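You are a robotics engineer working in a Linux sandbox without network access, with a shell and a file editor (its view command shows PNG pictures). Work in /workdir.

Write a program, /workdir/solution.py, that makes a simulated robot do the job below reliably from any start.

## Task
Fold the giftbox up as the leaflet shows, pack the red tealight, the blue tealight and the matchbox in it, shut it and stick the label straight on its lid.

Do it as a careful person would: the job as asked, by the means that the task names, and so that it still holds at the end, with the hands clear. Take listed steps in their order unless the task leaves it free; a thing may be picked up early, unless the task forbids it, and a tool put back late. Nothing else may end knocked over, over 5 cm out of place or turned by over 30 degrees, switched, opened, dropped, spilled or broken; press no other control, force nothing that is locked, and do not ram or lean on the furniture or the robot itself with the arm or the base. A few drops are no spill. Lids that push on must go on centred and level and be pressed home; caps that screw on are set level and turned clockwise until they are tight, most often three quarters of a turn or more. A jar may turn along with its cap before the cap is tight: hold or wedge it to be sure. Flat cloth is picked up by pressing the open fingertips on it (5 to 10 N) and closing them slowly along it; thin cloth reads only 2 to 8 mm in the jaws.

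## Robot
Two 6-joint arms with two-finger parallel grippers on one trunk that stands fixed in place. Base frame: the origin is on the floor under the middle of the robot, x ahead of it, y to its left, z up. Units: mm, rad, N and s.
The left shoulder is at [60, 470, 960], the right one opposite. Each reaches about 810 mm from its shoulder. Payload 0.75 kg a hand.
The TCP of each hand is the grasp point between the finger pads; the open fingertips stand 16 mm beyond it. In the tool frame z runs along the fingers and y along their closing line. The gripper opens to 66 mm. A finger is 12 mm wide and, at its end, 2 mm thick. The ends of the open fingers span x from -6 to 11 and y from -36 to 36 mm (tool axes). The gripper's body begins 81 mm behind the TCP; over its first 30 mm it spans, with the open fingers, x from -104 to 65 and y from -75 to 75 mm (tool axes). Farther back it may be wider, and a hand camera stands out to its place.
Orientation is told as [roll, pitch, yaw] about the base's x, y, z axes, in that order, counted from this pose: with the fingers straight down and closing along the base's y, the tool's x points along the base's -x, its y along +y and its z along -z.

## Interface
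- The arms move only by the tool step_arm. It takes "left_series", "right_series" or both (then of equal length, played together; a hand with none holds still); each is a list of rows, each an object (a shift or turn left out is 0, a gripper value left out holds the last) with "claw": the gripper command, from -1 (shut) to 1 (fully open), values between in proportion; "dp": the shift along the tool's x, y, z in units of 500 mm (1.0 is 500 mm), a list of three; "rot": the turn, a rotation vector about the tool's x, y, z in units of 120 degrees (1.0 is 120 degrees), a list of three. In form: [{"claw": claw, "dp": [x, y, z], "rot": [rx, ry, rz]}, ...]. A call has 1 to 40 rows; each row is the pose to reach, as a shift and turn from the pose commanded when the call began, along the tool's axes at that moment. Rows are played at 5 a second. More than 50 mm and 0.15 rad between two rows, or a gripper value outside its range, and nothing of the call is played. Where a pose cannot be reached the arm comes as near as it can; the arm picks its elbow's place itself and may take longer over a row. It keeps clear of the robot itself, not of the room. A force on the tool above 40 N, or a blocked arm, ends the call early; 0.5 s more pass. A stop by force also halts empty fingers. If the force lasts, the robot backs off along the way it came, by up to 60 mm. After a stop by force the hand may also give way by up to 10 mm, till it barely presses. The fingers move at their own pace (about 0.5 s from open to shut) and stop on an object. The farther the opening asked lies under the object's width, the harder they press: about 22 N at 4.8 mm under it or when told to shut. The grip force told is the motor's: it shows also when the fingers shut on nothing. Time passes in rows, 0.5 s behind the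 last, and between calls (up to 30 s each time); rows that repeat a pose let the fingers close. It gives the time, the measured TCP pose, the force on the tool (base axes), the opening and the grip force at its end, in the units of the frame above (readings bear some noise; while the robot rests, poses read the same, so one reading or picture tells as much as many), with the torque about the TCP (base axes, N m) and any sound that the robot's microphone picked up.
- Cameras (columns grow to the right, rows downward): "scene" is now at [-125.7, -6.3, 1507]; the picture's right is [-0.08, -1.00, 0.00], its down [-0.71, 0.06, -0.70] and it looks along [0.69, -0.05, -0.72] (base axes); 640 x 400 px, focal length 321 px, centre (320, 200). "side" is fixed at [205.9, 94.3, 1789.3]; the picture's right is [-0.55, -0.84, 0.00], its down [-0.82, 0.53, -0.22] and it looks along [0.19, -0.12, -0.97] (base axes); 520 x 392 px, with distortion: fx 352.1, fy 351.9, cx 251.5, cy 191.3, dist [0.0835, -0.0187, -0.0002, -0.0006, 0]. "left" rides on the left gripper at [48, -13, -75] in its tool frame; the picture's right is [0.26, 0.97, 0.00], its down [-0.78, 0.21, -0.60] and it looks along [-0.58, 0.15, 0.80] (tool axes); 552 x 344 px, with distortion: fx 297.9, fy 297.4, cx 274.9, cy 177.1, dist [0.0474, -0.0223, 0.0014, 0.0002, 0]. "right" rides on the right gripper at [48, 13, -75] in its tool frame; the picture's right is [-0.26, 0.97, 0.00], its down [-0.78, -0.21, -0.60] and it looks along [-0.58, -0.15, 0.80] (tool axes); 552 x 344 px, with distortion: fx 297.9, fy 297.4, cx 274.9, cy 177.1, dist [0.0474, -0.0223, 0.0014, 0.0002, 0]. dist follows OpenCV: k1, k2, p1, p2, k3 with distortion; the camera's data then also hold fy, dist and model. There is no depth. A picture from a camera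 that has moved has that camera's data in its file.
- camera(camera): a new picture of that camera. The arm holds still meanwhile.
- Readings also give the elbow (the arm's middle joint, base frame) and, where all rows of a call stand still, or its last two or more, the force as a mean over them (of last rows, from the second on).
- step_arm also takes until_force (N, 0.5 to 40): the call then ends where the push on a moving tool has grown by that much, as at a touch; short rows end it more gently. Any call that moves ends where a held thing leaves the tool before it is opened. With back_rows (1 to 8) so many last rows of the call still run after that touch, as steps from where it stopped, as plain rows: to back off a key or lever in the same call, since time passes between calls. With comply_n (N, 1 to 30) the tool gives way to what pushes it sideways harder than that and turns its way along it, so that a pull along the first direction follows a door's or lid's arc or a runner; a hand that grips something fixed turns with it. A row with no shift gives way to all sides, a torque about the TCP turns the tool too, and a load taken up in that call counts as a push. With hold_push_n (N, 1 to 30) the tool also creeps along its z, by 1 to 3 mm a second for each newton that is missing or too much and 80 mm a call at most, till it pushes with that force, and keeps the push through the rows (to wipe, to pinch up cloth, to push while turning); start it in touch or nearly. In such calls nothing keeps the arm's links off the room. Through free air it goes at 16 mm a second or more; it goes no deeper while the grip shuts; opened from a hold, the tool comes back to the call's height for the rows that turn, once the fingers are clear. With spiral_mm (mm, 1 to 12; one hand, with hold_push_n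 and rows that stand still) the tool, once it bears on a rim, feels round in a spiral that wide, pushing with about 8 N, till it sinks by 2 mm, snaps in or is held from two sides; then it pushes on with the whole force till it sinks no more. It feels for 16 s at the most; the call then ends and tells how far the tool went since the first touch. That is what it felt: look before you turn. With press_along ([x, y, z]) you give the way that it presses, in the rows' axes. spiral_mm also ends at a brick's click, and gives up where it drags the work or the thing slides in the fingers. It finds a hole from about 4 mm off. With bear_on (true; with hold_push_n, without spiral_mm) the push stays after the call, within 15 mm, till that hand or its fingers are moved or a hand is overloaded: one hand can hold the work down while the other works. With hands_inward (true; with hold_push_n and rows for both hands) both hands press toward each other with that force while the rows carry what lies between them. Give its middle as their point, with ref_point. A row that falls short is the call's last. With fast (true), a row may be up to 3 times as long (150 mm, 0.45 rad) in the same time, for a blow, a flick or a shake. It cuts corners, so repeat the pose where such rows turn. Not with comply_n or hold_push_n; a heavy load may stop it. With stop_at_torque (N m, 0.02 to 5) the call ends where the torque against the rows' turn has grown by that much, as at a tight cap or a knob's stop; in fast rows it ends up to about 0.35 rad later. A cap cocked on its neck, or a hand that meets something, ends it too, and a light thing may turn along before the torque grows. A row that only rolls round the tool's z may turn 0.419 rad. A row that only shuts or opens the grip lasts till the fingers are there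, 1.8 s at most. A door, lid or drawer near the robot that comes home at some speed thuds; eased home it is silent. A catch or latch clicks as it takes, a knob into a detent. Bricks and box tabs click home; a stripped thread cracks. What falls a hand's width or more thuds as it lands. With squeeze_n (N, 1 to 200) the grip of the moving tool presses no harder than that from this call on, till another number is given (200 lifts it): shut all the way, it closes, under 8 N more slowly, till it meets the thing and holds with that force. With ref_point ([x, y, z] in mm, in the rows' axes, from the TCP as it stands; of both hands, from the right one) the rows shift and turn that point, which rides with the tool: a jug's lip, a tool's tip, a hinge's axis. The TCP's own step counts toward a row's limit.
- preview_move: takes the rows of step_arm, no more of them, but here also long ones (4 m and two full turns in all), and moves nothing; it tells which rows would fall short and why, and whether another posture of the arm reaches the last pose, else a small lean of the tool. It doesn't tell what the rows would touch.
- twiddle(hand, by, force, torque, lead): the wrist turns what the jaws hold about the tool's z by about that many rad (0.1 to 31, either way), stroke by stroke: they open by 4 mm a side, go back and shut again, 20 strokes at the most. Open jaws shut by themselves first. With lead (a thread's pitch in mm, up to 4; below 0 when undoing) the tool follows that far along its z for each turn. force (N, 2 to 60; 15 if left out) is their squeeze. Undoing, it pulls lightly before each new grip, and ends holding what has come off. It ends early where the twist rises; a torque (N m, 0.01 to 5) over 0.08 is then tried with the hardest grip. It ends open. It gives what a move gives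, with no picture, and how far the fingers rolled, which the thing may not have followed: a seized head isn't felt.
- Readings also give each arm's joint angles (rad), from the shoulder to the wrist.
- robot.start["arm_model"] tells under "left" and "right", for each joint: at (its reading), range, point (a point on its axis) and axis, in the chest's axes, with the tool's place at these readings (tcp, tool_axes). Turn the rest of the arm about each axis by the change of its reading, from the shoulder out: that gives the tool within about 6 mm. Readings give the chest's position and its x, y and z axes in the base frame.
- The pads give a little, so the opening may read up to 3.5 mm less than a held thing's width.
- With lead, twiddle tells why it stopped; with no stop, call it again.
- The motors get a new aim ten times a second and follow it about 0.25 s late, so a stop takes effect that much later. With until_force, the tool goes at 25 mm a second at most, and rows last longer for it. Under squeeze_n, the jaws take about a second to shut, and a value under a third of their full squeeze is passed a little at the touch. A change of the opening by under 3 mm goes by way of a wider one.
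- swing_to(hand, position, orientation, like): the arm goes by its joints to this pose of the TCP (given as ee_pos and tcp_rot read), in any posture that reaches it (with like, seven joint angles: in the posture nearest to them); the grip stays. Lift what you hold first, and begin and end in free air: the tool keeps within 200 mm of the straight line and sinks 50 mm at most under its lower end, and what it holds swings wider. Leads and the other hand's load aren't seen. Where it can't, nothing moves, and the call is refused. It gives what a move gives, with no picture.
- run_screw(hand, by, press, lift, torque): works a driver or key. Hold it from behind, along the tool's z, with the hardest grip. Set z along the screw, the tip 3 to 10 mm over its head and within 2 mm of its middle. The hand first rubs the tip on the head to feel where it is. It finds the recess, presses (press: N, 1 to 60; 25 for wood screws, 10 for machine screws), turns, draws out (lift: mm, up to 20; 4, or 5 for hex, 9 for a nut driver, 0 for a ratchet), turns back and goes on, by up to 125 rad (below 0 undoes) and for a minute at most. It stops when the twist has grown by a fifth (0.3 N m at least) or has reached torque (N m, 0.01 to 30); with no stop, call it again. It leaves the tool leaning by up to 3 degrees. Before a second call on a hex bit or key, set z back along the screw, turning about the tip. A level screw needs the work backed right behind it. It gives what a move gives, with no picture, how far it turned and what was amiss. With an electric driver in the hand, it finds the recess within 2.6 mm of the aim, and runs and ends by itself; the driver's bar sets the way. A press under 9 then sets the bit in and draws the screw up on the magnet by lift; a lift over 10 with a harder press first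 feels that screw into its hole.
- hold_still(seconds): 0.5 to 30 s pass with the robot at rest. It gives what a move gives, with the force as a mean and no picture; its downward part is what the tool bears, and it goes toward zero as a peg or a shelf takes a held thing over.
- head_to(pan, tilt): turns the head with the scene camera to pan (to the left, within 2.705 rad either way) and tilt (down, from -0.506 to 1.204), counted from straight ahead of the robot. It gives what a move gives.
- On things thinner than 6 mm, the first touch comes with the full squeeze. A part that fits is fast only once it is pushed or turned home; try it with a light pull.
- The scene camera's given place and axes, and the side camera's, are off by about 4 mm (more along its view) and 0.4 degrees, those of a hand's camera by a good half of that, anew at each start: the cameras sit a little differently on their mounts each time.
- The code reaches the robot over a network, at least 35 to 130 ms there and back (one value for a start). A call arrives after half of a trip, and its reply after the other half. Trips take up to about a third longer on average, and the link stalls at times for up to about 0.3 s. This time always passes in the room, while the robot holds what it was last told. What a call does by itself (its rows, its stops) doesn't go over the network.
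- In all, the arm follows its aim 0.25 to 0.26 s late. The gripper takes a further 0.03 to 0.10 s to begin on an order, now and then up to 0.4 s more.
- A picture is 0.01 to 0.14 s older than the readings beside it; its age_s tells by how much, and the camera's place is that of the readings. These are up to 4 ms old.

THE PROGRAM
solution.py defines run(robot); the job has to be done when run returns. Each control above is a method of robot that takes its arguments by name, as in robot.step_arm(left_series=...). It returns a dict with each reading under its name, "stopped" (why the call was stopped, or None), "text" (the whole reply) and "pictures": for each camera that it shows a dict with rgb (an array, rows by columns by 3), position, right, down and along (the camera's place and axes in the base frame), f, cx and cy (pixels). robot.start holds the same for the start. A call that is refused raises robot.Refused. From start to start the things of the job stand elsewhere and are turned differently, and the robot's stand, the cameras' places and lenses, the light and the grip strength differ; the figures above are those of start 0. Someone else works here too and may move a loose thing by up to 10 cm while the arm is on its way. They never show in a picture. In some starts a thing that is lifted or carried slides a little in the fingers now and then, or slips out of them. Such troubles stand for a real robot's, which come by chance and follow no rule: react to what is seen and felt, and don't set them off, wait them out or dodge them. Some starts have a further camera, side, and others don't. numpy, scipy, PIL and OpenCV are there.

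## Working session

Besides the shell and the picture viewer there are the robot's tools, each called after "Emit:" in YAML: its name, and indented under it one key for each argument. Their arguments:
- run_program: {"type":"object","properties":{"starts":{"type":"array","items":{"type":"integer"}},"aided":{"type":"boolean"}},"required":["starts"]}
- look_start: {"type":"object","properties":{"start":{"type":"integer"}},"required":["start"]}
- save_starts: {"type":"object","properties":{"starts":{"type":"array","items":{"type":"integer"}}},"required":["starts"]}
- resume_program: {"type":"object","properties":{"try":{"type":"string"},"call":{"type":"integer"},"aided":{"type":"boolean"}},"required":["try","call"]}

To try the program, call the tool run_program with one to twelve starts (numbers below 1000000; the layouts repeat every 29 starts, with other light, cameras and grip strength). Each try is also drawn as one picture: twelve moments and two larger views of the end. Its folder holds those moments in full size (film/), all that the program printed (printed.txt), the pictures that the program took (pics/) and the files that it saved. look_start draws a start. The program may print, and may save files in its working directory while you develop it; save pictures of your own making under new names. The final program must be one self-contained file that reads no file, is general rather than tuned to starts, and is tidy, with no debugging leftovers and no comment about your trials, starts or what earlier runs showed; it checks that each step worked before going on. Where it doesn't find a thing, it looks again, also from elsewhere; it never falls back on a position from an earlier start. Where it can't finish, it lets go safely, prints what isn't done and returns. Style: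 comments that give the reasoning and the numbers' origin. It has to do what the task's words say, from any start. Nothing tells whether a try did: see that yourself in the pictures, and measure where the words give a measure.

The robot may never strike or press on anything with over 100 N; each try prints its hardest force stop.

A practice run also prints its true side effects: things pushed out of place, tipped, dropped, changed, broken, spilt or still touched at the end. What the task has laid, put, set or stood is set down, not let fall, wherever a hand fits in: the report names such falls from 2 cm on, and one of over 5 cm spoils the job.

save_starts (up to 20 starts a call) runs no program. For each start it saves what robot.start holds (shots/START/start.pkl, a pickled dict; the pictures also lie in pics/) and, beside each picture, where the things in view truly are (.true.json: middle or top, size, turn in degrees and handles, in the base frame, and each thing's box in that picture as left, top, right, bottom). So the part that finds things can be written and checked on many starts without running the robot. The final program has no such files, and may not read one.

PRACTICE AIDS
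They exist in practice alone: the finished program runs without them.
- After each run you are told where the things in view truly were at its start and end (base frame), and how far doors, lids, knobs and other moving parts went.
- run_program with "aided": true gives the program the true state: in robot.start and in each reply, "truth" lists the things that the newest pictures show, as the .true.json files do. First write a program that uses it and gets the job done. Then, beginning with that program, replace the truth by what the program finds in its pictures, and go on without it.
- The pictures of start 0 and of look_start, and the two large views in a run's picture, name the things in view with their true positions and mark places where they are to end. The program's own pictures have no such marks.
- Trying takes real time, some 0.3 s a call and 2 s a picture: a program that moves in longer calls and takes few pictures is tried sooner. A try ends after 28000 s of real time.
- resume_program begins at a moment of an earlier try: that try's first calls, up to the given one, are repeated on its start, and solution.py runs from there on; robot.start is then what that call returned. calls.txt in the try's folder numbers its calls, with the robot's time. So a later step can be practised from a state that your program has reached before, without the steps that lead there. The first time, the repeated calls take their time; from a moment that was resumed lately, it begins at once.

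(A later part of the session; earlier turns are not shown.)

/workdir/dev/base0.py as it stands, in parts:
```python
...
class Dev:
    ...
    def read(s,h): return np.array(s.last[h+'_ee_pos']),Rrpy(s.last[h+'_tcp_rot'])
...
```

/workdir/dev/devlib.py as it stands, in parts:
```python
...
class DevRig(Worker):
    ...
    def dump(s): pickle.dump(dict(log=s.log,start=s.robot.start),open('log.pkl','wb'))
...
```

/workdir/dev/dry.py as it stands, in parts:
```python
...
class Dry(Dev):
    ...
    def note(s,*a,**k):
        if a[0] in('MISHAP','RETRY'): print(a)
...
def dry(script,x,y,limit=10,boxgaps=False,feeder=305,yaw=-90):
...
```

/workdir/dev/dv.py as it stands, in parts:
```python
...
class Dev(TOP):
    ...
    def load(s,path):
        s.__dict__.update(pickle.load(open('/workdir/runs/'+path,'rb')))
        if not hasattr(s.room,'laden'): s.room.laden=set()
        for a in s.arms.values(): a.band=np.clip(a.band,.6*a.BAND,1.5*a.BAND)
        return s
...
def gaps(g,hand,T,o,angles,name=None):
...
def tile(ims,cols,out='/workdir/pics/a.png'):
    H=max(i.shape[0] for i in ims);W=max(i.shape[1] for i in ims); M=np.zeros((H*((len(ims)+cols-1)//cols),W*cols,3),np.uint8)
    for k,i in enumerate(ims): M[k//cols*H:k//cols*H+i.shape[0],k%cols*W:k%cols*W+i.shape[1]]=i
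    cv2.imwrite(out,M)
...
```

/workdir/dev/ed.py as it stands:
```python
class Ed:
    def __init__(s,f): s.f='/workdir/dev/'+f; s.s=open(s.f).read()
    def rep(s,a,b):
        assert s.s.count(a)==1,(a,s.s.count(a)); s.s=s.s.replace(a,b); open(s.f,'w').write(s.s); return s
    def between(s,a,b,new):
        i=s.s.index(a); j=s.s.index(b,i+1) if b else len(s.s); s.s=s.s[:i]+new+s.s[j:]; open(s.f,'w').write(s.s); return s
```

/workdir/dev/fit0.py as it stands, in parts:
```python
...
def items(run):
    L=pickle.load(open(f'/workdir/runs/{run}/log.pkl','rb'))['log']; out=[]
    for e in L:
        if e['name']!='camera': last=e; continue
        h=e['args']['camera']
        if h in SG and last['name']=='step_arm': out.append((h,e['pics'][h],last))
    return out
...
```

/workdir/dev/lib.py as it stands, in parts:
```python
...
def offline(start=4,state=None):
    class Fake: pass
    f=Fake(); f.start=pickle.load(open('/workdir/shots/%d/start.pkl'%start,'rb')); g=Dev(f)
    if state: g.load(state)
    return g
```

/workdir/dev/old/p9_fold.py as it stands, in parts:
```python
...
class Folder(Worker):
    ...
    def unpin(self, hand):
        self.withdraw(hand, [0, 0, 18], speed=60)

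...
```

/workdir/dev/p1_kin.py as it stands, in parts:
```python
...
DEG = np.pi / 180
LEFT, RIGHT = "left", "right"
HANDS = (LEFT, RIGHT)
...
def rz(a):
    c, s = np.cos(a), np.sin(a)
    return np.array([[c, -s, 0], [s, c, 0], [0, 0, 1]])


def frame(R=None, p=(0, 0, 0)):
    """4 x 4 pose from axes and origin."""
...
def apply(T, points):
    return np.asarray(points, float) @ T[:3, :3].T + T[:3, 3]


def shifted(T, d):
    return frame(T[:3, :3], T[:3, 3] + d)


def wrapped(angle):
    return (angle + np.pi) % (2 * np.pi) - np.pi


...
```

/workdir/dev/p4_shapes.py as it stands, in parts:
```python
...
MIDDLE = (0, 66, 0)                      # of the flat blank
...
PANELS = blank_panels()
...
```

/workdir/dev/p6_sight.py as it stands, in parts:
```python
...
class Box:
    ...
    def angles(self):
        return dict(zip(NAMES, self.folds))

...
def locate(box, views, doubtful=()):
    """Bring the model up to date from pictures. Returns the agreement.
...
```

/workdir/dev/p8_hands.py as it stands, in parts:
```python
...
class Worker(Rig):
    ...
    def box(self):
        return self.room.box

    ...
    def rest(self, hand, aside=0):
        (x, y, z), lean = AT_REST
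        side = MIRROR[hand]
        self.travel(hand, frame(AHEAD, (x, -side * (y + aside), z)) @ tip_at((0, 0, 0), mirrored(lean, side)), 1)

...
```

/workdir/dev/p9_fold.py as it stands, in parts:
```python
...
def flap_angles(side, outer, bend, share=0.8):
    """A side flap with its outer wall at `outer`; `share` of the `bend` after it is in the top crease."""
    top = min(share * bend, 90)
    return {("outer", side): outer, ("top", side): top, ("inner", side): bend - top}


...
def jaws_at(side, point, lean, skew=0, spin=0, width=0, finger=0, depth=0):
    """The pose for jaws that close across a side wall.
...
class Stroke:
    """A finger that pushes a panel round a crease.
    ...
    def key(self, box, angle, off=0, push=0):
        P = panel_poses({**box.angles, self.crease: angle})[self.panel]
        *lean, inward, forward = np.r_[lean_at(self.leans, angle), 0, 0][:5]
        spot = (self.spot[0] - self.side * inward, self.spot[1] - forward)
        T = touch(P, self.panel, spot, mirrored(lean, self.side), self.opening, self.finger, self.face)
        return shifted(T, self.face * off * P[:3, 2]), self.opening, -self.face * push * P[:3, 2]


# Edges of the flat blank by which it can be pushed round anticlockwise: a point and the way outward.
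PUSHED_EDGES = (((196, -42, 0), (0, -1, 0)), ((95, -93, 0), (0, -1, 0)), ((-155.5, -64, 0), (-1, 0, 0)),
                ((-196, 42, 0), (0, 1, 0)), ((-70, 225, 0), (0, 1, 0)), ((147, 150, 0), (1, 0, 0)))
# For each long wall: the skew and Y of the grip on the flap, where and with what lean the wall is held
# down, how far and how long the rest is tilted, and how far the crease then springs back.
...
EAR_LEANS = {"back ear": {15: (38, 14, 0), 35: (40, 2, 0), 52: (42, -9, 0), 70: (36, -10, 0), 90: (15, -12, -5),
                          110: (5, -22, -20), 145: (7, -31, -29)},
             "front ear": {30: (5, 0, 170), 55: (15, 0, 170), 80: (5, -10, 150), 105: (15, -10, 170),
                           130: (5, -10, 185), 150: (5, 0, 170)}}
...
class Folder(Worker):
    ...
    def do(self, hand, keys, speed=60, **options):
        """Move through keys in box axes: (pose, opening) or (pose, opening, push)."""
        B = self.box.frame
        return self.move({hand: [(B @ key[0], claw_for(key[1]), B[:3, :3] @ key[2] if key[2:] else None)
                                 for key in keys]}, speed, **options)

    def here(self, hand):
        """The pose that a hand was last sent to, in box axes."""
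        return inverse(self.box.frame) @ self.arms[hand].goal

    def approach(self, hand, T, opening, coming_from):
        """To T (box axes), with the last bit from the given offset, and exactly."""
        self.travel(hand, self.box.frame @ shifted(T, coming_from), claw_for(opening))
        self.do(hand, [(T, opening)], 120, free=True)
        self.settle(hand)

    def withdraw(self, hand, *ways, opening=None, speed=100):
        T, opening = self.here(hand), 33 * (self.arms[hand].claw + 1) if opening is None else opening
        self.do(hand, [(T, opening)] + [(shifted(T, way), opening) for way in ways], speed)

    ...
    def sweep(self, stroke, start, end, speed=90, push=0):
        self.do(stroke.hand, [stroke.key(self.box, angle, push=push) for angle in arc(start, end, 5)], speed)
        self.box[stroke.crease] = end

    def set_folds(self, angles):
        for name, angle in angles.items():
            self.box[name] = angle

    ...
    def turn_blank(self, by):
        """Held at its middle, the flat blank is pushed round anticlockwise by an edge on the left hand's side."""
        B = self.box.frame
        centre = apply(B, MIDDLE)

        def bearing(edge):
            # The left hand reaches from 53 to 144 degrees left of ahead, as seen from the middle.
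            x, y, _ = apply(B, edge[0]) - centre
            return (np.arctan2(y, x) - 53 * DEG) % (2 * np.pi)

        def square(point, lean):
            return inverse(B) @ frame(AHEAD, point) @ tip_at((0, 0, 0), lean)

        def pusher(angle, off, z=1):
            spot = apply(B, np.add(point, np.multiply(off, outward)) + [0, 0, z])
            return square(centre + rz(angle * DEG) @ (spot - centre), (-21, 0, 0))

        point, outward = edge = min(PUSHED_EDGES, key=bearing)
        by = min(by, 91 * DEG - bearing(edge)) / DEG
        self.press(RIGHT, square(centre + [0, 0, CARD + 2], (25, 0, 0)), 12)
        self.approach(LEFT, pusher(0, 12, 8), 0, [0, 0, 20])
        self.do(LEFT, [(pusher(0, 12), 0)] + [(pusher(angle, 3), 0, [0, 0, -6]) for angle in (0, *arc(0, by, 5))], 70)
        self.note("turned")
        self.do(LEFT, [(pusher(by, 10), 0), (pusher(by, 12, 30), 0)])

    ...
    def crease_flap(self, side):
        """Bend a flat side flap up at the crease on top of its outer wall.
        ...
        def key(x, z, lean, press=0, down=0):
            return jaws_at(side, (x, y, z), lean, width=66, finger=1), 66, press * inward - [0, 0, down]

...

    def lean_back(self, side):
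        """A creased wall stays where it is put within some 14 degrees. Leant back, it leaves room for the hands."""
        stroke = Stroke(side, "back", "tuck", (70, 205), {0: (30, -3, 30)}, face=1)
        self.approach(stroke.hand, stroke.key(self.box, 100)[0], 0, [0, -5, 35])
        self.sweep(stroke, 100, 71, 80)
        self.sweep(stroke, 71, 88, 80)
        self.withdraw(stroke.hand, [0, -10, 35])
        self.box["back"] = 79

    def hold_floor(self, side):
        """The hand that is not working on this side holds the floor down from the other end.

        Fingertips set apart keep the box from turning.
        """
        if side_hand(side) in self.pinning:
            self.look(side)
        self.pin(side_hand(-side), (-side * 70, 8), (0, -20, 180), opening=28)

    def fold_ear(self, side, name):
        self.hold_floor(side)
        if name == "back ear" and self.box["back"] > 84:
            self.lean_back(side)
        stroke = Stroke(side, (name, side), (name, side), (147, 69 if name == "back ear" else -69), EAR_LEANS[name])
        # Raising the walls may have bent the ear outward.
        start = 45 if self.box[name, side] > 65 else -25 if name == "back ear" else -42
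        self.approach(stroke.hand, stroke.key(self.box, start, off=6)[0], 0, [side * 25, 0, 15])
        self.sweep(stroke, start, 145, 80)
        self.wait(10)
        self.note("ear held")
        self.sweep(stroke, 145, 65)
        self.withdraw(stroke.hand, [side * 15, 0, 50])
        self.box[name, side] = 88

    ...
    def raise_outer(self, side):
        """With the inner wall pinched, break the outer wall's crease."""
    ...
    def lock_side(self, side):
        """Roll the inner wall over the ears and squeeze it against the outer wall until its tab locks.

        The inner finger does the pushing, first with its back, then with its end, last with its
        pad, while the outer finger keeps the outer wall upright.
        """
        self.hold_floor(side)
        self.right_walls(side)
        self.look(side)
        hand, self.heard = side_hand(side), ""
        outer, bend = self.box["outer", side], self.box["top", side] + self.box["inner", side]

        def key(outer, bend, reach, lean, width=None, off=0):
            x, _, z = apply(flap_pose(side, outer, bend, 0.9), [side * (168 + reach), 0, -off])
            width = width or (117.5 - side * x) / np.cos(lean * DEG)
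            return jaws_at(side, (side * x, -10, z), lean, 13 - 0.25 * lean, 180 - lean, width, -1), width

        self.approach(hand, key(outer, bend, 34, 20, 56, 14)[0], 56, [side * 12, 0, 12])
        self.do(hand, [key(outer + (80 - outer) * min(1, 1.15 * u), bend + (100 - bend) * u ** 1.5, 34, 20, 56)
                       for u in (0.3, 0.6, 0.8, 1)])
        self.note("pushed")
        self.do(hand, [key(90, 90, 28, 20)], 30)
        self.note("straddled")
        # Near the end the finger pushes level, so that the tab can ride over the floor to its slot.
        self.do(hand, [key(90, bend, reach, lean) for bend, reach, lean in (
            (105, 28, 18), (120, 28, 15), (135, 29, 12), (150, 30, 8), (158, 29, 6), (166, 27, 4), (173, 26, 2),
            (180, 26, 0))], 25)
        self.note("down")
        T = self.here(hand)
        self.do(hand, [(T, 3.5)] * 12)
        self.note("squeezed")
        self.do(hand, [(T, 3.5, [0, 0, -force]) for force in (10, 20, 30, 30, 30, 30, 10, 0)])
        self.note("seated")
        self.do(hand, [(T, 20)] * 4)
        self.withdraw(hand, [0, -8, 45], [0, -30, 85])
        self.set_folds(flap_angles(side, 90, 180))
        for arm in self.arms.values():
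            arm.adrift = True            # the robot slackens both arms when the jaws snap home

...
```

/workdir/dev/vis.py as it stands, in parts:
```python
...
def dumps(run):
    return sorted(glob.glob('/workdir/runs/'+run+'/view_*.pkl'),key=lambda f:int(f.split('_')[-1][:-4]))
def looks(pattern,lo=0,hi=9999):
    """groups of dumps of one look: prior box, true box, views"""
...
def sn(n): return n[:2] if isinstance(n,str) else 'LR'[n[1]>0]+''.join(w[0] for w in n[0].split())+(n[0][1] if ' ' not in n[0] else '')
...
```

```bash
cd /workdir/runs; for s in 5 14 16 12 1 25 8 6 28; do echo "== $s $(grep " under " 098_start$s/log.txt | grep " r e" | head -2| cut -c1-70 | tr '\n' ' ')"; done; cd ../dev; cat > t.py <<'EOF'
exec(open('/workdir/dev/vis.py').read())
for s,n in((5,303),(14,314),(16,304),(12,291),(1,280),(25,304),(8,334),(6,273),(28,339)):
    d=pickle.load(open('/workdir/runs/098_start%d/state_%d.pkl'%(s,n),'rb')); b=d['room'].box
    print(s,b.place*[1,1,1/DEG],d['label'].frame[:2,3],d['arms'][RIGHT].error[:6]/DEG, d['arms'][RIGHT].trim/DEG*10)
EOF
python3 t.py; grep -n "^2[78][0-9] \|^ *2[78][0-9]" ../runs/098_start6/calls.txt | cut -c1-150 | head -20
```

```text
== 5 294 under t666 r e[ 3.9  2.7 -0.1] F[ 5 -2  6] o65.9 |  
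== 14 305 under t681 r e[3.4 5.4 0.8] F[ 8 -3  9] o65.9 | Rout 2, Rtop 2 
== 16 295 under t674 r e[3.2 3.4 0.5] F[ 7 -3  8] o65.7 | Rout 2 
== 12 282 under t654 r e[ 3.6  2.2 -1.1] F[ 5 -3  3] o66.1 | Rout 2 
== 1 271 under t659 r e[3.9 3.  0.2] F[ 8 -4  7] o66.1 | Rout 2 
== 25 295 under t665 r e[ 3.2  2.3 -0.6] F[ 4 -3  4] o65.7 | Rin 2, Rout 3,  
== 8 325 under t742 r e[ 4.   3.4 -0.4] F[ 7 -3  9] o66.3 |  
== 6 281 under t653 r e[1.8 0.8 0.9] F[ 7 -4 10] o65.9 |  295 under t690 r e[1.9 0.  1. ] F[ 6 -3  6] o65.9 |  
== 28 344 under t731 r e[4.1 2.  3.1] F[18 -8 22] o65.6 |  361 under t771 r e[4.2 2.9 3.2] F[18 -9 24] o65.9 |  
5 [429.8  89.  -89.7] [ 486.6 -277.7] [ 0.3  0.3 -0.4 -0.9  1.4  2. ] [-0.5 -0.6  0.3  0.7 -0.4 -0.1]
14 [395.   65.3 -91.9] [ 330.6 -307.8] [-0.6 -0.4  0.1  1.7 -3.3 -2.5] [ 0.1  1.6 -2.   0.8  0.1  0.6]
16 [394.7  17.7 -91.2] [ 387.5 -352.2] [-1.6 -0.4  0.5  3.1 -1.4  0.4] [ 0.1  0.4 -0.2 -0.3  0.4  1. ]
12 [389.5  88.8 -89. ] [ 447.2 -284.3] [-0.8 -0.4  0.1  2.8  0.7 -0.6] [-0.2  0.5 -0.4  1.7  0.2 -1.1]
1 [396.7  57.2 -87.5] [ 398.9 -311.8] [ 0.8 -0.   0.1 -2.3  0.2  0.8] [-0.   0.1 -0.8  0.2  0.4  0.5]
25 [390.3 -65.4 -95. ] [ 376.4 -427.4] [ 0.1 -0.1  0.2 -0.2 -1.4  0.4] [-0.   0.8 -1.1 -0.   0.2 -1.4]
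8 [398.8 -42.2 -95.3] [ 434.3 -398.4] [-1.5  0.5 -1.5  4.2  1.6 -0.8] [-0.7  0.1 -0.2  1.3  0.2 -2.2]
6 [394.   48.5 -94. ] [ 356.1 -310.5] [ 0.1  0.1 -0.4 -0.1  1.3  2.3] [-0.6 -0.4  1.4  1.2 -0.7 -1.7]
28 [390.5  52.4 -99. ] [ 336.7 -303.7] [-1.2 -0.2  0.6  3.3  2.7  1. ] [-0.6  1.1 -0.7  0.1 -0.3 -0.4]
270:270 635.1 s camera
271:271 639.1 s step_arm
272:272 639.2 s camera
273:273 639.2 s camera
274:274 642.9 s step_arm
275:275 643.8 s step_arm
276:276 644.8 s step_arm
277:277 645.7 s step_arm
278:278 646.7 s step_arm
279:279 650.0 s step_arm
280:280 652.2 s step_arm
281:281 653.4 s step_arm
282:282 655.1 s step_arm
283:283 659.3 s step_arm
284:284 665.9 s hold_still
285:285 667.4 s step_arm
286:286 674.2 s step_arm
287:287 674.3 s camera
288:288 678.3 s step_arm
289:289 678.4 s camera
```

```bash
cd /workdir/dev; cat > t.py <<'EOF'
exec(open('/workdir/dev/dry.py').read())
for s,n in((6,273),(28,339),(25,287)):
    fs=sorted(glob.glob('/workdir/runs/098_start%d/state_*.pkl'%s),key=lambda f:abs(int(f.split('_')[-1][:-4])-n))
    g=offline(4,fs[0].split('runs/')[1])
    for x,z,lean in((220,1,12),(222,7,30),(208,1,30),(190,22,30),(178,4,30)):
        T=g.box.frame@jaws_at(1,(x,-24,z),lean,width=66,finger=1)
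        G=gaps(g,RIGHT,T,66,g.box.angles); print(s,(x,z,lean),{str(k):round(float(v)) for k,v in G.items() if v<14 and k not in('mat','strain')})
g=offline(4,'098_start6/state_228.pkl'); print({k:round(v) for k,v in g.box.angles.items() if abs(v)>2})
side=-1;name='front ear'
stroke = Stroke(side, (name, side), (name, side), (147, -69), EAR_LEANS[name])
for a in(-42,-25,-10,10,30,55,80,105,130,145):
    T=g.box.frame@stroke.key(g.box,a,off=6*(a==-42))[0]; G=gaps(g,LEFT,T,0,{**g.box.angles,(name,side):a},[(name,side)])
    print(a,{str(k):round(float(v)) for k,v in G.items() if v<14})
EOF
python3 t.py
```

```text
6 (220, 1, 12) {"('outer', 1)": 10, "('top', 1)": 10, "('inner', 1)": 6}
6 (222, 7, 30) {"('inner', 1)": 8, 'feeder': -7}
6 (208, 1, 30) {"('inner', 1)": 0, 'feeder': -2}
6 (190, 22, 30) {}
6 (178, 4, 30) {"('outer', 1)": 10, "('top', 1)": 6, "('inner', 1)": 1, "('front ear', 1)": 4}
28 (220, 1, 12) {"('outer', 1)": 11, "('top', 1)": 11, "('inner', 1)": 5}
28 (222, 7, 30) {"('inner', 1)": 8, 'feeder': -7}
28 (208, 1, 30) {"('inner', 1)": 0, 'feeder': -1}
28 (190, 22, 30) {}
28 (178, 4, 30) {"('outer', 1)": 10, "('top', 1)": 6, "('inner', 1)": 1, "('front ear', 1)": 4}
25 (220, 1, 12) {"('outer', 1)": 10, "('top', 1)": 10, "('inner', 1)": 6}
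25 (222, 7, 30) {"('inner', 1)": 7, 'feeder': -5}
25 (208, 1, 30) {"('inner', 1)": -1, 'feeder': 1}
25 (190, 22, 30) {}
25 (178, 4, 30) {"('outer', 1)": 10, "('top', 1)": 6, "('inner', 1)": 1, "('front ear', 1)": 4}
{'front': 90, 'back': 80, ('outer', -1): 2, ('top', -1): 32, ('inner', -1): 9, ('front ear', -1): -21, ('back ear', -1): 85, ('front ear', 1): -21, ('back ear', 1): -14}
-42 {'strain': 10}
-25 {'strain': 10}
-10 {'strain': 10}
10 {'strain': 10}
30 {'strain': 10}
55 {'strain': 10}
80 {'strain': 10}
105 {'front': 14, "('back ear', -1)": 13, 'strain': 10}
130 {'front': 12, "('back ear', -1)": 13, 'strain': 10}
145 {'front': 10, 'other': 13, 'strain': 10}
```

```bash
cd /workdir/dev; cat > t.py <<'EOF'
exec(open('/workdir/dev/vis.py').read())
import re
for run in ['097_start10']+['098_start%d'%s for s in(5,14,16,12,1,25,8,6,28,18)]:
    L=open('/workdir/runs/%s/log.txt'%run).read().split('\n')
    k=[i for i,l in enumerate(L) if 'ok fold_ear' in l]
    if not k: continue
    n=int(L[k[0]].split()[0]); d=pickle.load(open('/workdir/runs/%s/state_%d.pkl'%(run,n),'rb')); T=d['truth']
    print(run,{q:T[q]['now'] for q in('f','Lout','Lfear','Rfear','Rout')},'|',re.sub(r't\d+ ','',L[k[0]+1])[:120])
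EOF
python3 t.py; cd ../runs; grep "ear held" 095_start*/log.txt 2>/dev/null | cut -c1-130 | head
```

```text
097_start10 {'f': 86.7, 'Lout': 2.1, 'Lfear': -17.5, 'Rfear': -17.4, 'Rout': 0.3} | 230 ear held l e[1.3 2.  1.3] F[-4 -2  1] o0.0 | Lfear 160, Lout 0, box off [ 4.3  9.9 -5. ] t0, f 77
098_start5 {'f': 84.8, 'Lout': 2.8, 'Lfear': -13.3, 'Rfear': -13.2, 'Rout': 0.1} | 242 ear held l e[0.9 2.5 0.4] F[-2 -2  1] o0.0 | Lfear 158, Lout 0, box off [ 3.4  7.8 -3. ] t0, f 80
098_start14 {'f': 87.6, 'Lout': 2.4, 'Lfear': -13.2, 'Rfear': -13.1, 'Rout': 0.1} | 254 ear held l e[-1.3  3.6  0.2] F[-2 -2  1] o0.0 | Lfear 154, box off [ 3.3  7.9 -4. ] t0, f 78
098_start16 {'f': 84.0, 'Lout': 2.4, 'Lfear': -11.1, 'Rfear': -11.0, 'Rout': 0.2} | 246 ear held l e[-0.4  2.9  0.7] F[-3 -2  1] o0.0 | Lfear 156, Lout 1, box off [ 2.2  6.9 -3. ] t0, f 80
098_start12 {'f': 82.8, 'Lout': 3.2, 'Lfear': -8.0, 'Rfear': -8.0, 'Rout': 0.1} | 232 ear held l e[0.4 2.1 0.3] F[-3 -2  1] o0.1 | Lfear 143
098_start1 {'f': 83.5, 'Lout': 3.3, 'Lfear': -10.3, 'Rfear': -10.3, 'Rout': 0.1} | 224 ear held l e[0.1 1.9 0.5] F[-3 -2  1] o0.0 | Lfear 146, Lout 2, box off [0.1 2.  0. ] t0
098_start25 {'f': 84.6, 'Lout': 2.3, 'Lfear': -10.8, 'Rfear': -10.8, 'Rout': 0.1} | 246 ear held l e[0.1 2.4 0.4] F[-4 -2  1] o0.0 | Lfear 160, Lout 1, box off [ 4.  8. -4.] t0, f 78
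098_start8 {'f': 85.5, 'Lout': 2.4, 'Lfear': -13.2, 'Rfear': -13.2, 'Rout': 0.1} | 276 ear held l e[-0.1  3.3  0.5] F[-4 -3  1] o0.1 | Lfear 158, Lout 1, box off [ 4.8 10.1 -4. ] t0, f 75
098_start6 {'f': 89.8, 'Lout': 2.4, 'Lfear': -21.2, 'Rfear': -21.2, 'Rout': 0.2} | 234 ear held l e[-25.   14.5   0.2] F[-20  -6  12] o0.0 | Lfear 107, box off [ 6.  9. -4.] t0
098_start28 {'f': 86.9, 'Lout': 2.5, 'Lfear': -14.1, 'Rfear': -14.1, 'Rout': 0.1} |    STOP 272 stopped in row 19 (left hand): the force on the tool passed its limit at 40 N (the readings are from after t
```

```bash
cd /workdir/runs; for r in 098_start25 098_start8 098_start14 097_start10 098_start5; do echo "== $r"; grep -A40 "ok raise_outer" $r/log.txt | grep " pushed \| straddled \| down \| squeezed \| seated \|lock_side\|press\|click\|STOP\|look" | grep -v "| $" | sed 's/ t[0-9]* / /; s/ [lr] e\[[^]]*\]//' | cut -c1-125 | head -21 | tail -15; done
```

```text
== 098_start25
346 seated F[ 2 -1  0] o6.0 | Rin 90, Rtop 91
404 look: F[-3 -5  0] o66.0 | Lout 40, f 92, lid 2
409 pushed F[-4 -3  1] o56.2 | Lin 19, Lout 89, Ltop 71
410 straddled F[-6 -5  2] o37.0 | Lout 90, Ltop 73
411 down F[-2 -2 -1] o13.1 | Lbear 89, Lfear 89, Lin 64, Ltop 99
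412 squeezed F[5 4 1] o12.5 | Lin 69, Ltop 95
413 seated F[2 2 1] o11.6 | Lin 77, Ltop 89
422 look: F[-2 -5  0] o65.8 | Lin 41
442 look: F[-3 -4 -1] o65.7 | Lout 51
   STOP 445 stopped in row 1 (left hand): the force on the tool passed its limit at 49 N (the readings are from after the 
445 MISHAP lock_side stopped in row 1 (left hand): the force on the tool passed its limit at 49 N (the readings are from afte
453 look: F[-3 -4  0] o66.0 | Lin -3, box off [1.9 1.2 0. ] t0
479 pushed F[-2 -5 18] o55.7 | Lin -16, Ltop 128
480 straddled F[-4 -5  2] o36.5 | Lfear 169, Lin -2, Lout 58, Ltop 131
481 down F[-4 -2  2] o7.9 | Lbear 145, Lfear 145, Lin 24, Lout 29, Ltop 138
== 098_start8
371 seated F[ 1 -1  1] o5.8 | Rin 91, Rtop 89
406 look: F[-2 -5  0] o65.6 | Lin 9
427 look: F[-2 -5  0] o66.2 | Lout 40, f 92, lid 2
430 pushed F[-4 -4  2] o56.0 | Lbear 89, Lin 18, Lout 85, Ltop 76
431 straddled F[-7 -6  2] o36.6 | Lout 90
   STOP 432 stopped in row 28 (left hand): the held thing left the tool; the commanded pose is now the measured one
434 down F[ 5  4 -3] o8.1 | Lfear 89, Lin 106, Ltop 73
435 squeezed F[5 5 0] o5.8 | Lin 111, Ltop 70
436 seated F[-3 -2 -5] o5.9 | Lin 109, Ltop 72
445 look: F[-3 -5  0] o65.9 | Lin 62, Lout 88, b 89
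465 look: F[-1 -4  0] o65.9 | Lout 51, b 91
472 pushed F[-1  0 -4] o55.9 | Lbear 100, Lfear 100, Lin 44, Lout 6, Ltop 142
474 down F[-4 -3  1] o7.9 | Lbear 95, Lfear 96, Lin 51, Lout 5, Ltop 130
475 squeezed F[2 2 1] o3.9 | Lbear 92, Lfear 93, Lin 42, Lout 7, Ltop 119
476 seated F[ 2  1 -3] o4.5 | Lbear 90, Lfear 90, Lin 56, Lout -0, Ltop 111
== 098_start14
355 seated F[-7  4 -6] o5.6 | Rin 87, Rtop 93
397 look: F[ 0 -4  0] o65.6 | Lin 8, Ltop 30, b 89, box off [-2.  -0.1  0. ] t0
416 look: F[-1 -4 -1] o66.0 | Lout 42, f 92
419 pushed F[-1 -3  2] o56.4 | Lbear 89, Lin 17, Lout 89, Ltop 75
420 straddled F[-5 -4  2] o37.4 | Lin 15, Lout 90, Ltop 77
421 down F[-1 -1  1] o12.6 | Lfear 89, Lin 74, Ltop 92
422 squeezed F[3 0 3] o11.7 | Lin 79, Ltop 88
423 seated F[1 0 2] o11.4 | Lin 82, Ltop 86
432 look: F[-1 -5  0] o65.9 | Lin 45, Lout 89, Ltop 57
453 look: F[-1 -3  0] o65.4 | Lout 50, b 91
456 pushed F[-3 -3  3] o55.9 | Lin 52, Lout 62, Ltop 64
457 straddled F[-3 -3  0] o37.3 | Lin 45, Lout 87, Ltop 57
458 down F[-2 -1  1] o9.0 | Lin 98, Lout 89, Ltop 76
459 squeezed F[ 0 -2  5] o5.5 | Lin 106, box off [2.  1.1 0. ] t0
   TEXT 460 heard: click
== 097_start10
337 look: F[ 2 -4 -1] o65.9 | Rin 42, Rout 89, Rtop 57
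356 look: F[ 2 -4  0] o65.8 | Rbear 87, Rout 51
361 pushed F[ 4 -3  2] o55.9 | Rbear 89, Rin 47, Rout 64, Rtop 67
362 straddled F[ 6 -3  2] o37.5 | Rin 42, Rout 90, Rtop 57
363 down F[ 5 -3  1] o9.3 | Rin 96, Rtop 77
364 squeezed F[-1  0  1] o5.8 | Rin 106, Rtop 75
   TEXT 365 heard: click
365 seated F[-2 -1  2] o5.9 | Rin 90, Rtop 90
374 look: F[ 2 -3  0] o65.6 | f 89
399 look: F[-2 -5 -1] o66.1 | Ltop 33, b 83, box off [-2.   0.9  1. ] t0
414 look: F[-2 -4  0] o65.9 | Lout 38, Lwing 15, b 86, f 92
418 pushed F[-3 -4  2] o56.1 | Lin 17, Lout 87, Ltop 76
419 straddled F[-5 -4  1] o36.6 | Lout 91, Ltop 79
420 down F[-3 -5  1] o8.6 | Lbear 90, Lfear 91, Lin 100, Ltop 74
421 squeezed F[-5 -5  3] o5.7 | Lfear 90, Lin 108
== 098_start5
340 down F[ 4 -3  0] o13.0 | Rin 66, Rtop 98
341 squeezed F[-5  4 -1] o5.6 | Rin 107, Rtop 74
   TEXT 342 heard: click
342 seated F[1 0 0] o5.7 | Rin 86, Rtop 94
383 look: F[-1 -5 -1] o65.5 | b 89
401 look: F[-1 -5 -1] o66.0 | Lout 40, b 91, f 92, lid 2
405 pushed F[-3 -4  2] o56.3 | Lbear 89, Lin 19, Lout 86, Ltop 73
406 straddled F[-4 -6  3] o37.6 | Lin 17, Lout 90
   STOP 407 stopped in row 28 (left hand): the held thing left the tool; the commanded pose is now the measured one
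409 down F[ 2  3 -2] o8.1 | Lfear 89, Lin 106
   TEXT 411 heard: click
411 seated F[-1 -1  0] o6.2 | Lin 91, Ltop 89
   STOP 441 stopped in row 3 (left hand): the held thing left the tool; the commanded pose is now the measured one
516 look: F[ 3 -3 -1] o65.8 | Rwing 94, box off [-1.  3.  2.] t0, lid -1
540 look: F[-2 -5 -2] o66.1 | lid 7, tuck 31
```

```bash
cd /workdir/runs; for r in 098_start5 098_start14 098_start12; do echo "== $r"; grep -B7 "fold_tuck" $r/log.txt | grep " pinched \| turned \| opened \|tuck held\|fold_tuck\|STOP" | sed 's/ t[0-9]* / /' | cut -c1-135 | head -9; done; echo; grep -v " cal \|look" 098_start0/log.txt | sed 's/ t[0-9]* / /' | cut -c1-150 | tail -22
```

```text
== 098_start5
529 pinched l e[ 0.7  0.5 -0.1] F[5 6 0] o1.4 | 
530 turned l e[ 2.1 -0.7 -0.2] F[ 1 -2  4] o1.4 | tuck 68
531 opened l e[0.1 1.4 1.6] F[0 1 3] o50.8 | lid 8, tuck 48
533 tuck held l e[1.8 4.4 4.7] F[-2 -1  4] o51.1 | lid 19, tuck 42
540 RETRY fold_tuck -1 [31] l e[ 0.9  0.3 -1.2] F[-2 -5 -2] o66.1 | 
547 pinched l e[0.3 0.8 0.4] F[1 0 4] o0.0 | lid 4, tuck 63
548 turned l e[ 0.2 -0.2 -2.3] F[1 1 2] o0.0 | tuck 38
549 opened l e[-0.9 -0.1 -2.4] F[2 0 2] o50.0 | 
551 tuck held l e[ 1.4  1.9 -0.6] F[-2 -1  2] o50.0 | 
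== 098_start14
583 pinched l e[ 0.3 -1.   0.5] F[1 1 0] o1.2 | lid 0
584 turned l e[ 0.6  0.4 -0.1] F[-1  0  4] o1.2 | tuck 69
585 opened l e[1.  2.1 1.1] F[1 1 4] o51.1 | tuck 51
587 tuck held l e[2.6 6.  6. ] F[-2 -2  6] o51.4 | lid 4, tuck 122
594 ok fold_tuck -1 [73] l e[ 1.3  1.3 -2.2] F[-2 -4 -1] o65.4 | 
== 098_start12
507 pinched l e[ 0.4 -1.8 -0.7] F[ 1 -2  0] o0.8 | 
508 turned l e[-0.2 -1.1 -1.4] F[0 0 2] o0.8 | tuck 68
509 opened l e[0.2 0.8 1.3] F[1 0 4] o50.0 | lid 8, tuck 49
511 tuck held l e[4.7 2.6 4.6] F[-1 -1  5] o50.4 | lid 19, tuck 42
518 RETRY fold_tuck -1 [32] l e[-1.5  0.3 -1.4] F[-1 -4  0] o65.9 | 
524 pinched l e[-0.2  0.2  0.3] F[-3 -2  0] o0.2 | 
525 turned l e[ 0.  -0.6  1.2] F[ 0 -2  5] o0.2 | tuck 75
526 opened l e[-1.7  0.5 -1.3] F[2 1 2] o50.6 | tuck 67
528 tuck held l e[2.2 1.  2.3] F[-3 -2  5] o50.7 | tuck 122

64 over l e[-0.2 -0.  -1.1] F[ -2 -10  -2] o53.1 | 
66 down l e[0.5 0.7 0.9] F[1 1 4] o53.1 | 
68 parked red tealight [584. 312.] [11.2] 10 l e[-1.2 -0.9  0. ] F[-1 -1 -3] o60.3 | 
78 gripped blue tealight free 20 l e[0.4 0.2 0. ] F[3 3 2] o52.9 | 
81 load blue tealight [-0.7 -0.  -0.4] tilt 0 l e[-0.2  0.1  0.9] F[-2 -4 -3] o52.9 | 
83 over l e[ 0.  -0.2  1.4] F[ 1  0 -3] o52.9 | 
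85 down l e[ 0.3  0.8 -0.2] F[2 4 4] o52.9 | 
87 parked blue tealight [312. 360.] [14.2] 8 l e[ 0.6 -0.6  0.5] F[ 0  0 -3] o59.8 | 
97 turned l e[ 11.6 -21.2  -0.4] F[15 -4 16] o0.1 | b 2, box off [45.4 43.1 65. ] t2
104 offset [9.9 5.8 0.6] r e[ -2.  -14.3   2.2] F[ -6 -10   2] o66.1 | Lout 5, box off [-0. -0.  0.] t2
113 turned l e[-16.9 -26.8  -0.8] F[  6 -23  18] o0.0 | Lout 8, box off [20.3 16.2 23. ] t1
120 offset [9.5 5.3 0.2] r e[ -7.5 -12.1   1.2] F[-11  -4   1] o66.1 | Lout 0
130 turned l e[-29.8 -16.9  -0.5] F[ -4 -19  17] o0.1 | box off [1.7 3.8 2. ] t1
137 offset [ 9.4  5.7 -0.2] r e[ -6.2 -12.4  -0. ] F[-6 -8 -6] o66.1 | 
144 turned l e[-7.3 -3.3 -0.5] F[-4  4 -2] o0.0 | 
151 offset [9.2 5.5 0.1] r e[ -7.9 -11.5   1. ] F[ -4 -12   5] o65.9 | 
161 turned l e[-9.9 -4.9 -0.5] F[-3  1  0] o0.1 | 
168 offset [9.6 5.6 0.2] r e[ -6.7 -11.9   0.7] F[ -3 -12   8] o66.1 | 
177 turned l e[-9.2 -4.7 -0.6] F[-4  2 -2] o0.0 | 
184 offset [10.   5.   0.3] r e[ -8.5 -11.4   1.3] F[-6 -9  4] o66.0 | 
195 turned l e[-12.4  -4.6  -0.6] F[-4  2 -1] o0.0 | 
202 offset [9.4 5.1 0.4] r e[ -8.7 -11.2   1.4] F[-9 -5  3] o66.0 | 
```

```bash
cd /workdir/dev
cat > t.py <<'EOF'
exec(open('ed.py').read())
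e=Ed('p9_fold.py')
e.between('    def lean_back(self, side):','    def hold_floor(self, side):','''    def lean_out(self, side, wall):
        """A creased wall stays where it is put within some 14 degrees.

        Leant outward, it lifts its ears clear of the side flaps as they turn, and leaves room for the hands.
        """
        stroke = (Stroke(side, "back", "tuck", (70, 205), {0: (30, -3, 30)}, face=1) if wall == "back" else
                  Stroke(side, "front", "front", (85, -84), {0: (12, 0, 170)}, face=1))
        self.approach(stroke.hand, stroke.key(self.box, 100, off=3)[0], 0, [0, 0, 35])
        self.sweep(stroke, 100, 71, 80)
        self.sweep(stroke, 71, 90, 80)
        self.withdraw(stroke.hand, [0, -10 if wall == "back" else 3, 35])
        self.box[wall] = 79

''')
e.rep('''        if name == "back ear" and self.box["back"] > 84:
            self.lean_back(side)
''','''        wall = PANELS[name, side][0]
        if self.box[wall] > (81 if side < 0 else 85):
            self.lean_out(side, wall)
''')
e.between('        # Near the end the finger pushes level','        self.do(hand, [(T, 20)] * 4)','''        # Near the end the inner finger rises against the outer one, so that the tab can ride over the floor.
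        self.do(hand, [key(90, bend, reach, lean) for bend, reach, lean in (
            (105, 28, 17), (120, 28, 12), (135, 29, 6), (150, 30, 3), (158, 29, 5), (166, 27, 9), (173, 26, 8),
            (180, 26, 4))], 25)
        self.note("down")

        def squeeze(lean, rows=1, force=0, aside=0):
            return [(shifted(key(90, 180, 26, lean)[0], [side * aside, 0, 0]), 3.5, [0, 0, -force])] * rows

        self.do(hand, squeeze(4, 8) + squeeze(0, 4))
        self.note("squeezed")
        if self.arms[hand].opening > 8:  # both walls with the ear between them measure 6 mm
            self.do(hand, squeeze(16, 5) + squeeze(0, 3), 40)
            self.note("rocked")
        for aside, lean in ((0, 0), (-1.5, -4), (1.5, -4)):
            if "click" not in self.heard:
                self.do(hand, squeeze(0, 1, 10, aside) + squeeze(0, 1, 20, aside) + squeeze(lean, 4, 30, aside)
                        + squeeze(0, 1, 10) + squeeze(0))
                self.note("seated")
        T = self.here(hand)
''')
e.rep('''        outer, bend = self.box["outer", side], self.box["top", side] + self.box["inner", side]
''','''        outer, bend = np.clip([self.box["outer", side], self.box["top", side] + self.box["inner", side]], 30, [60, 110])
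''')
e.between('# Edges of the flat blank','# For each long wall','''# Edges of the flat blank by which it can be pushed round anticlockwise: a point and the way outward.
PUSHED_EDGES = (((196, -42, 0), (0, -1, 0)), ((100, -93, 0), (0, -1, 0)), ((-155.5, -66, 0), (-1, 0, 0)),
                ((-196, 42, 0), (0, 1, 0)), ((-75, 225, 0), (0, 1, 0)), ((104, 200, 0), (1, 0, 0)))
''')
e.rep('from 53 to 144 degrees','from 46 to 144 degrees'); e.rep('- 53 * DEG) %','- 46 * DEG) %'); e.rep('91 * DEG - bearing','98 * DEG - bearing')
e.rep('(25, 0, 0)), 12)','(25, 0, 0)), 7)'); e.rep('(pusher(angle, 3), 0, [0, 0, -6])','(pusher(angle, 0), 0, [0, 0, -3])')
EOF
python3 t.py; cat > t.py <<'EOF'
exec(open('/workdir/dev/dry.py').read())
def s(g):
    g.set_folds({'front':88,'back':91,('front ear',-1):-15,('front ear',1):-15,**flap_angles(-1,2,40)})
    g.fold_ear(-1,'back ear'); g.fold_ear(-1,'front ear'); g.box['front']=88; g.fold_ear(1,'back ear'); g.fold_ear(1,'front ear'); g.crease_flap(1)
    for side in(1,-1): g.raise_outer(side); g.heard=''; g.lock_side(side)
for x,y in((385,0),(420,100),(385,100),(420,0)): dry(s,x,y,feeder=325)
def s(g):
    for k in range(4):
        by=(-90*DEG-g.box.place[2])%(2*np.pi)
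        if by<.3 or by>6: break
        c=apply(g.box.frame,MIDDLE); B=g.box.frame
        b=min((np.arctan2(*(apply(B,e[0])-c)[1::-1])-46*DEG)%(2*np.pi) for e in PUSHED_EDGES); a=min(by,98*DEG-b)-6*DEG
        g.turn_blank(by); g.unpin(RIGHT); g.box.place[2]+=a; g.box.place[:2]=(c-rz(g.box.place[2])@MIDDLE)[:2]; print(round(a/DEG),end=' ')
        for h in HANDS: g.rest(h,190)
dry(s,510,-13,yaw=98)
EOF
python3 t.py
```

```text
(385, 0) time 387 cpu 15 
(420, 100) time 387 cpu 16 hold_floor:331 r strain 4; fold_ear:341 r strain 0; fold_ear:342 r strain 4; lock_side:390 l strain 2
(385, 100) time 388 cpu 15 lock_side:390 l strain 1; lock_side:391 l strain 4
(420, 0) time 387 cpu 15 
69 29 68 (510, -13) time 88 cpu 14 
```

```bash
cd /workdir/dev; cat > ev.py <<'EOF'
exec(open('/workdir/dev/vis.py').read())
cv2.setNumThreads(1)
def bend(b,s): return b['top',s]+b['inner',s]
for run in sys.argv[1:]:
  E=[];T=[]
  for L in looks(run):
    t=time.time(); b=copy.deepcopy(L.prior); a=locate(b,L.views,L.doubtful); T.append(time.time()-t)
    d=b.place-L.true.place; d=np.r_[rz(-L.true.place[2])[:2,:2]@d[:2],wrapped(d[2])/DEG]; E.append(d)
    bad=[n for n in L.fresh if abs(b[n]-L.true[n])>(7 if n in L.doubtful else 10) and n[0] not in('top','inner')]
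    o=' '.join('%s%s %.0f/%.0f(%.0f)'%('*'*(n in L.doubtful),sn(n),b[n],L.true[n],L.prior[n]) for n in bad)
    for s in(-1,1):
        if ('inner',s) in L.fresh and ('top',s) in L.fresh and abs(bend(b,s)-bend(L.true,s))>10: o+=' %s%sbend %.0f/%.0f(%.0f)'%('*'*(('top',s) in L.doubtful),'LR'[s>0],bend(b,s),bend(L.true,s),bend(L.prior,s))
    if o or abs(d[:2]).max()>3 or abs(d[2])>1.5: print(L.tag,L.side,'%.2f'%a,d if abs(d[:2]).max()>3 or abs(d[2])>1.5 else '',o,flush=True)
  if E: print(run,len(E),'rms',np.sqrt((np.array(E)**2).mean(0)),'t %.1f %.1f'%(np.mean(T),max(T)))
EOF
export OMP_NUM_THREADS=1 OPENBLAS_NUM_THREADS=1; (python3 ev.py 098_start5 098_start14 > o1.txt &) ; python3 ev.py 098_start12 098_start16 > o2.txt; sleep 8; cat o1.txt o2.txt | cut -c1-130
```

```text
098s5/190 -1 0.79  Lfe 0/-13(0)
098s5/471 0 0.88 [ 3.1  1.2 -0.9] 
098s5/540 -1 0.80  *tu 39/31(76)
098_start5 36 rms [1.3 0.7 0.4] t 0.6 1.3
098s14/197 -1 0.81  Rfe -3/-13(0)
098_start14 36 rms [0.9 0.5 0.5] t 0.7 2.3
098_start12 35 rms [1.3 0.6 0.3] t 0.6 1.5
098s16/191 -1 0.70  Lfe 1/-11(0)
098_start16 35 rms [1.1 1.  0.4] t 0.6 1.3
```

```bash
cd /workdir/dev; export OMP_NUM_THREADS=1 OPENBLAS_NUM_THREADS=1; (python3 ev.py 098_start25 098_start8 098_start24 098_start18 > o1.txt &) ; python3 ev.py 098_start1 097_start10 098_start6 098_start28 > o2.txt; sleep 3; cat o1.txt o2.txt | cut -c1-150
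```

```text
098s25/192 -1 0.78  Lfe 1/-11(0) Rfe -1/-11(0)
098s25/492 -1 0.76  Lfe 94/114(95)
098s25/510 1 0.73   Lbend 85/179(180)
098s25/536 0 0.77  Lbe 85/115(85)
098_start25 35 rms [0.9 1.1 0.4] t 0.7 2.2
098s8/225 -1 0.76  Lfe -1/-13(0) Rfe -3/-13(0)
098s8/445 -1 0.78 [-3.5 -1.2 -0.3] 
098_start8 25 rms [1.  0.9 0.4] t 0.9 2.6
098_start24 6 rms [1.  0.6 0.2] t 0.5 0.7
098s1/175 -1 0.71  Lfe -0/-10(0)
098_start1 35 rms [1.1 0.7 0.5] t 0.6 1.9
097s10/176 -1 0.72  Lfe 1/-18(0) Rfe -3/-18(0)
097s10/439 1 0.88  Lbe 79/89(78)
097_start10 35 rms [0.6 0.5 0.5] t 0.6 1.7
098s6/183 -1 0.79  Lfe 1/-21(0) Rfe -2/-21(0)
098_start6 15 rms [0.7 0.5 0.2] t 0.8 1.5
098s28/215 -1 0.80  Lfe 1/-14(0) Rfe -3/-14(0)
098s28/280 -1 0.87  *Lfe -0/19(-14)
098s28/326 1 0.82  *Rbe 145/87(145)
098_start28 16 rms [0.7 0.4 0.2] t 0.7 1.2
```

```bash
cd /workdir/dev; cat > t.py <<'EOF'
exec(open('/workdir/dev/vis.py').read())
import collections
idx=[]
for run in sorted(glob.glob('/workdir/runs/09[78]_start*')):
    for f in dumps(run.split('/')[-1]):
        d=pickle.load(open(f,'rb')); w=d.get('where') or []
        k=[q for q in w if q in('look_at','look_at_load','label_views','look_at_held','find_box','find')]
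        if k: idx.append((f,k[0],d['cam'],w))
pickle.dump(idx,open('idx.pkl','wb'))
print(collections.Counter((k,c) for f,k,c,w in idx))
ims=[]
sel=[i for i in idx if '098_start5/' in i[0]]
for f,k,c,w in [i for i in sel if i[1]=='find_box'][:1]+[i for i in sel if i[1]=='look_at'][:4]+[i for i in sel if i[1]=='look_at_load'][:2]+[i for i in sel if i[1]=='label_views'][:2]:
    d=pickle.load(open(f,'rb')); im=d['pic']['rgb'][:,:,::-1]; im=im if c=='scene' else im[::-1,::-1]; ims.append(cv2.resize(im,(480,300),interpolation=cv2.INTER_AREA))
tile(ims,3)
EOF
python3 t.py
```

```text
Counter({('look_at', 'left'): 184, ('find_box', 'scene'): 169, ('look_at_load', 'left'): 56, ('label_views', 'right'): 12, ('look_at_held', 'left'): 6, ('look_at_held', 'right'): 6, ('look_at_held', 'scene'): 6})
```

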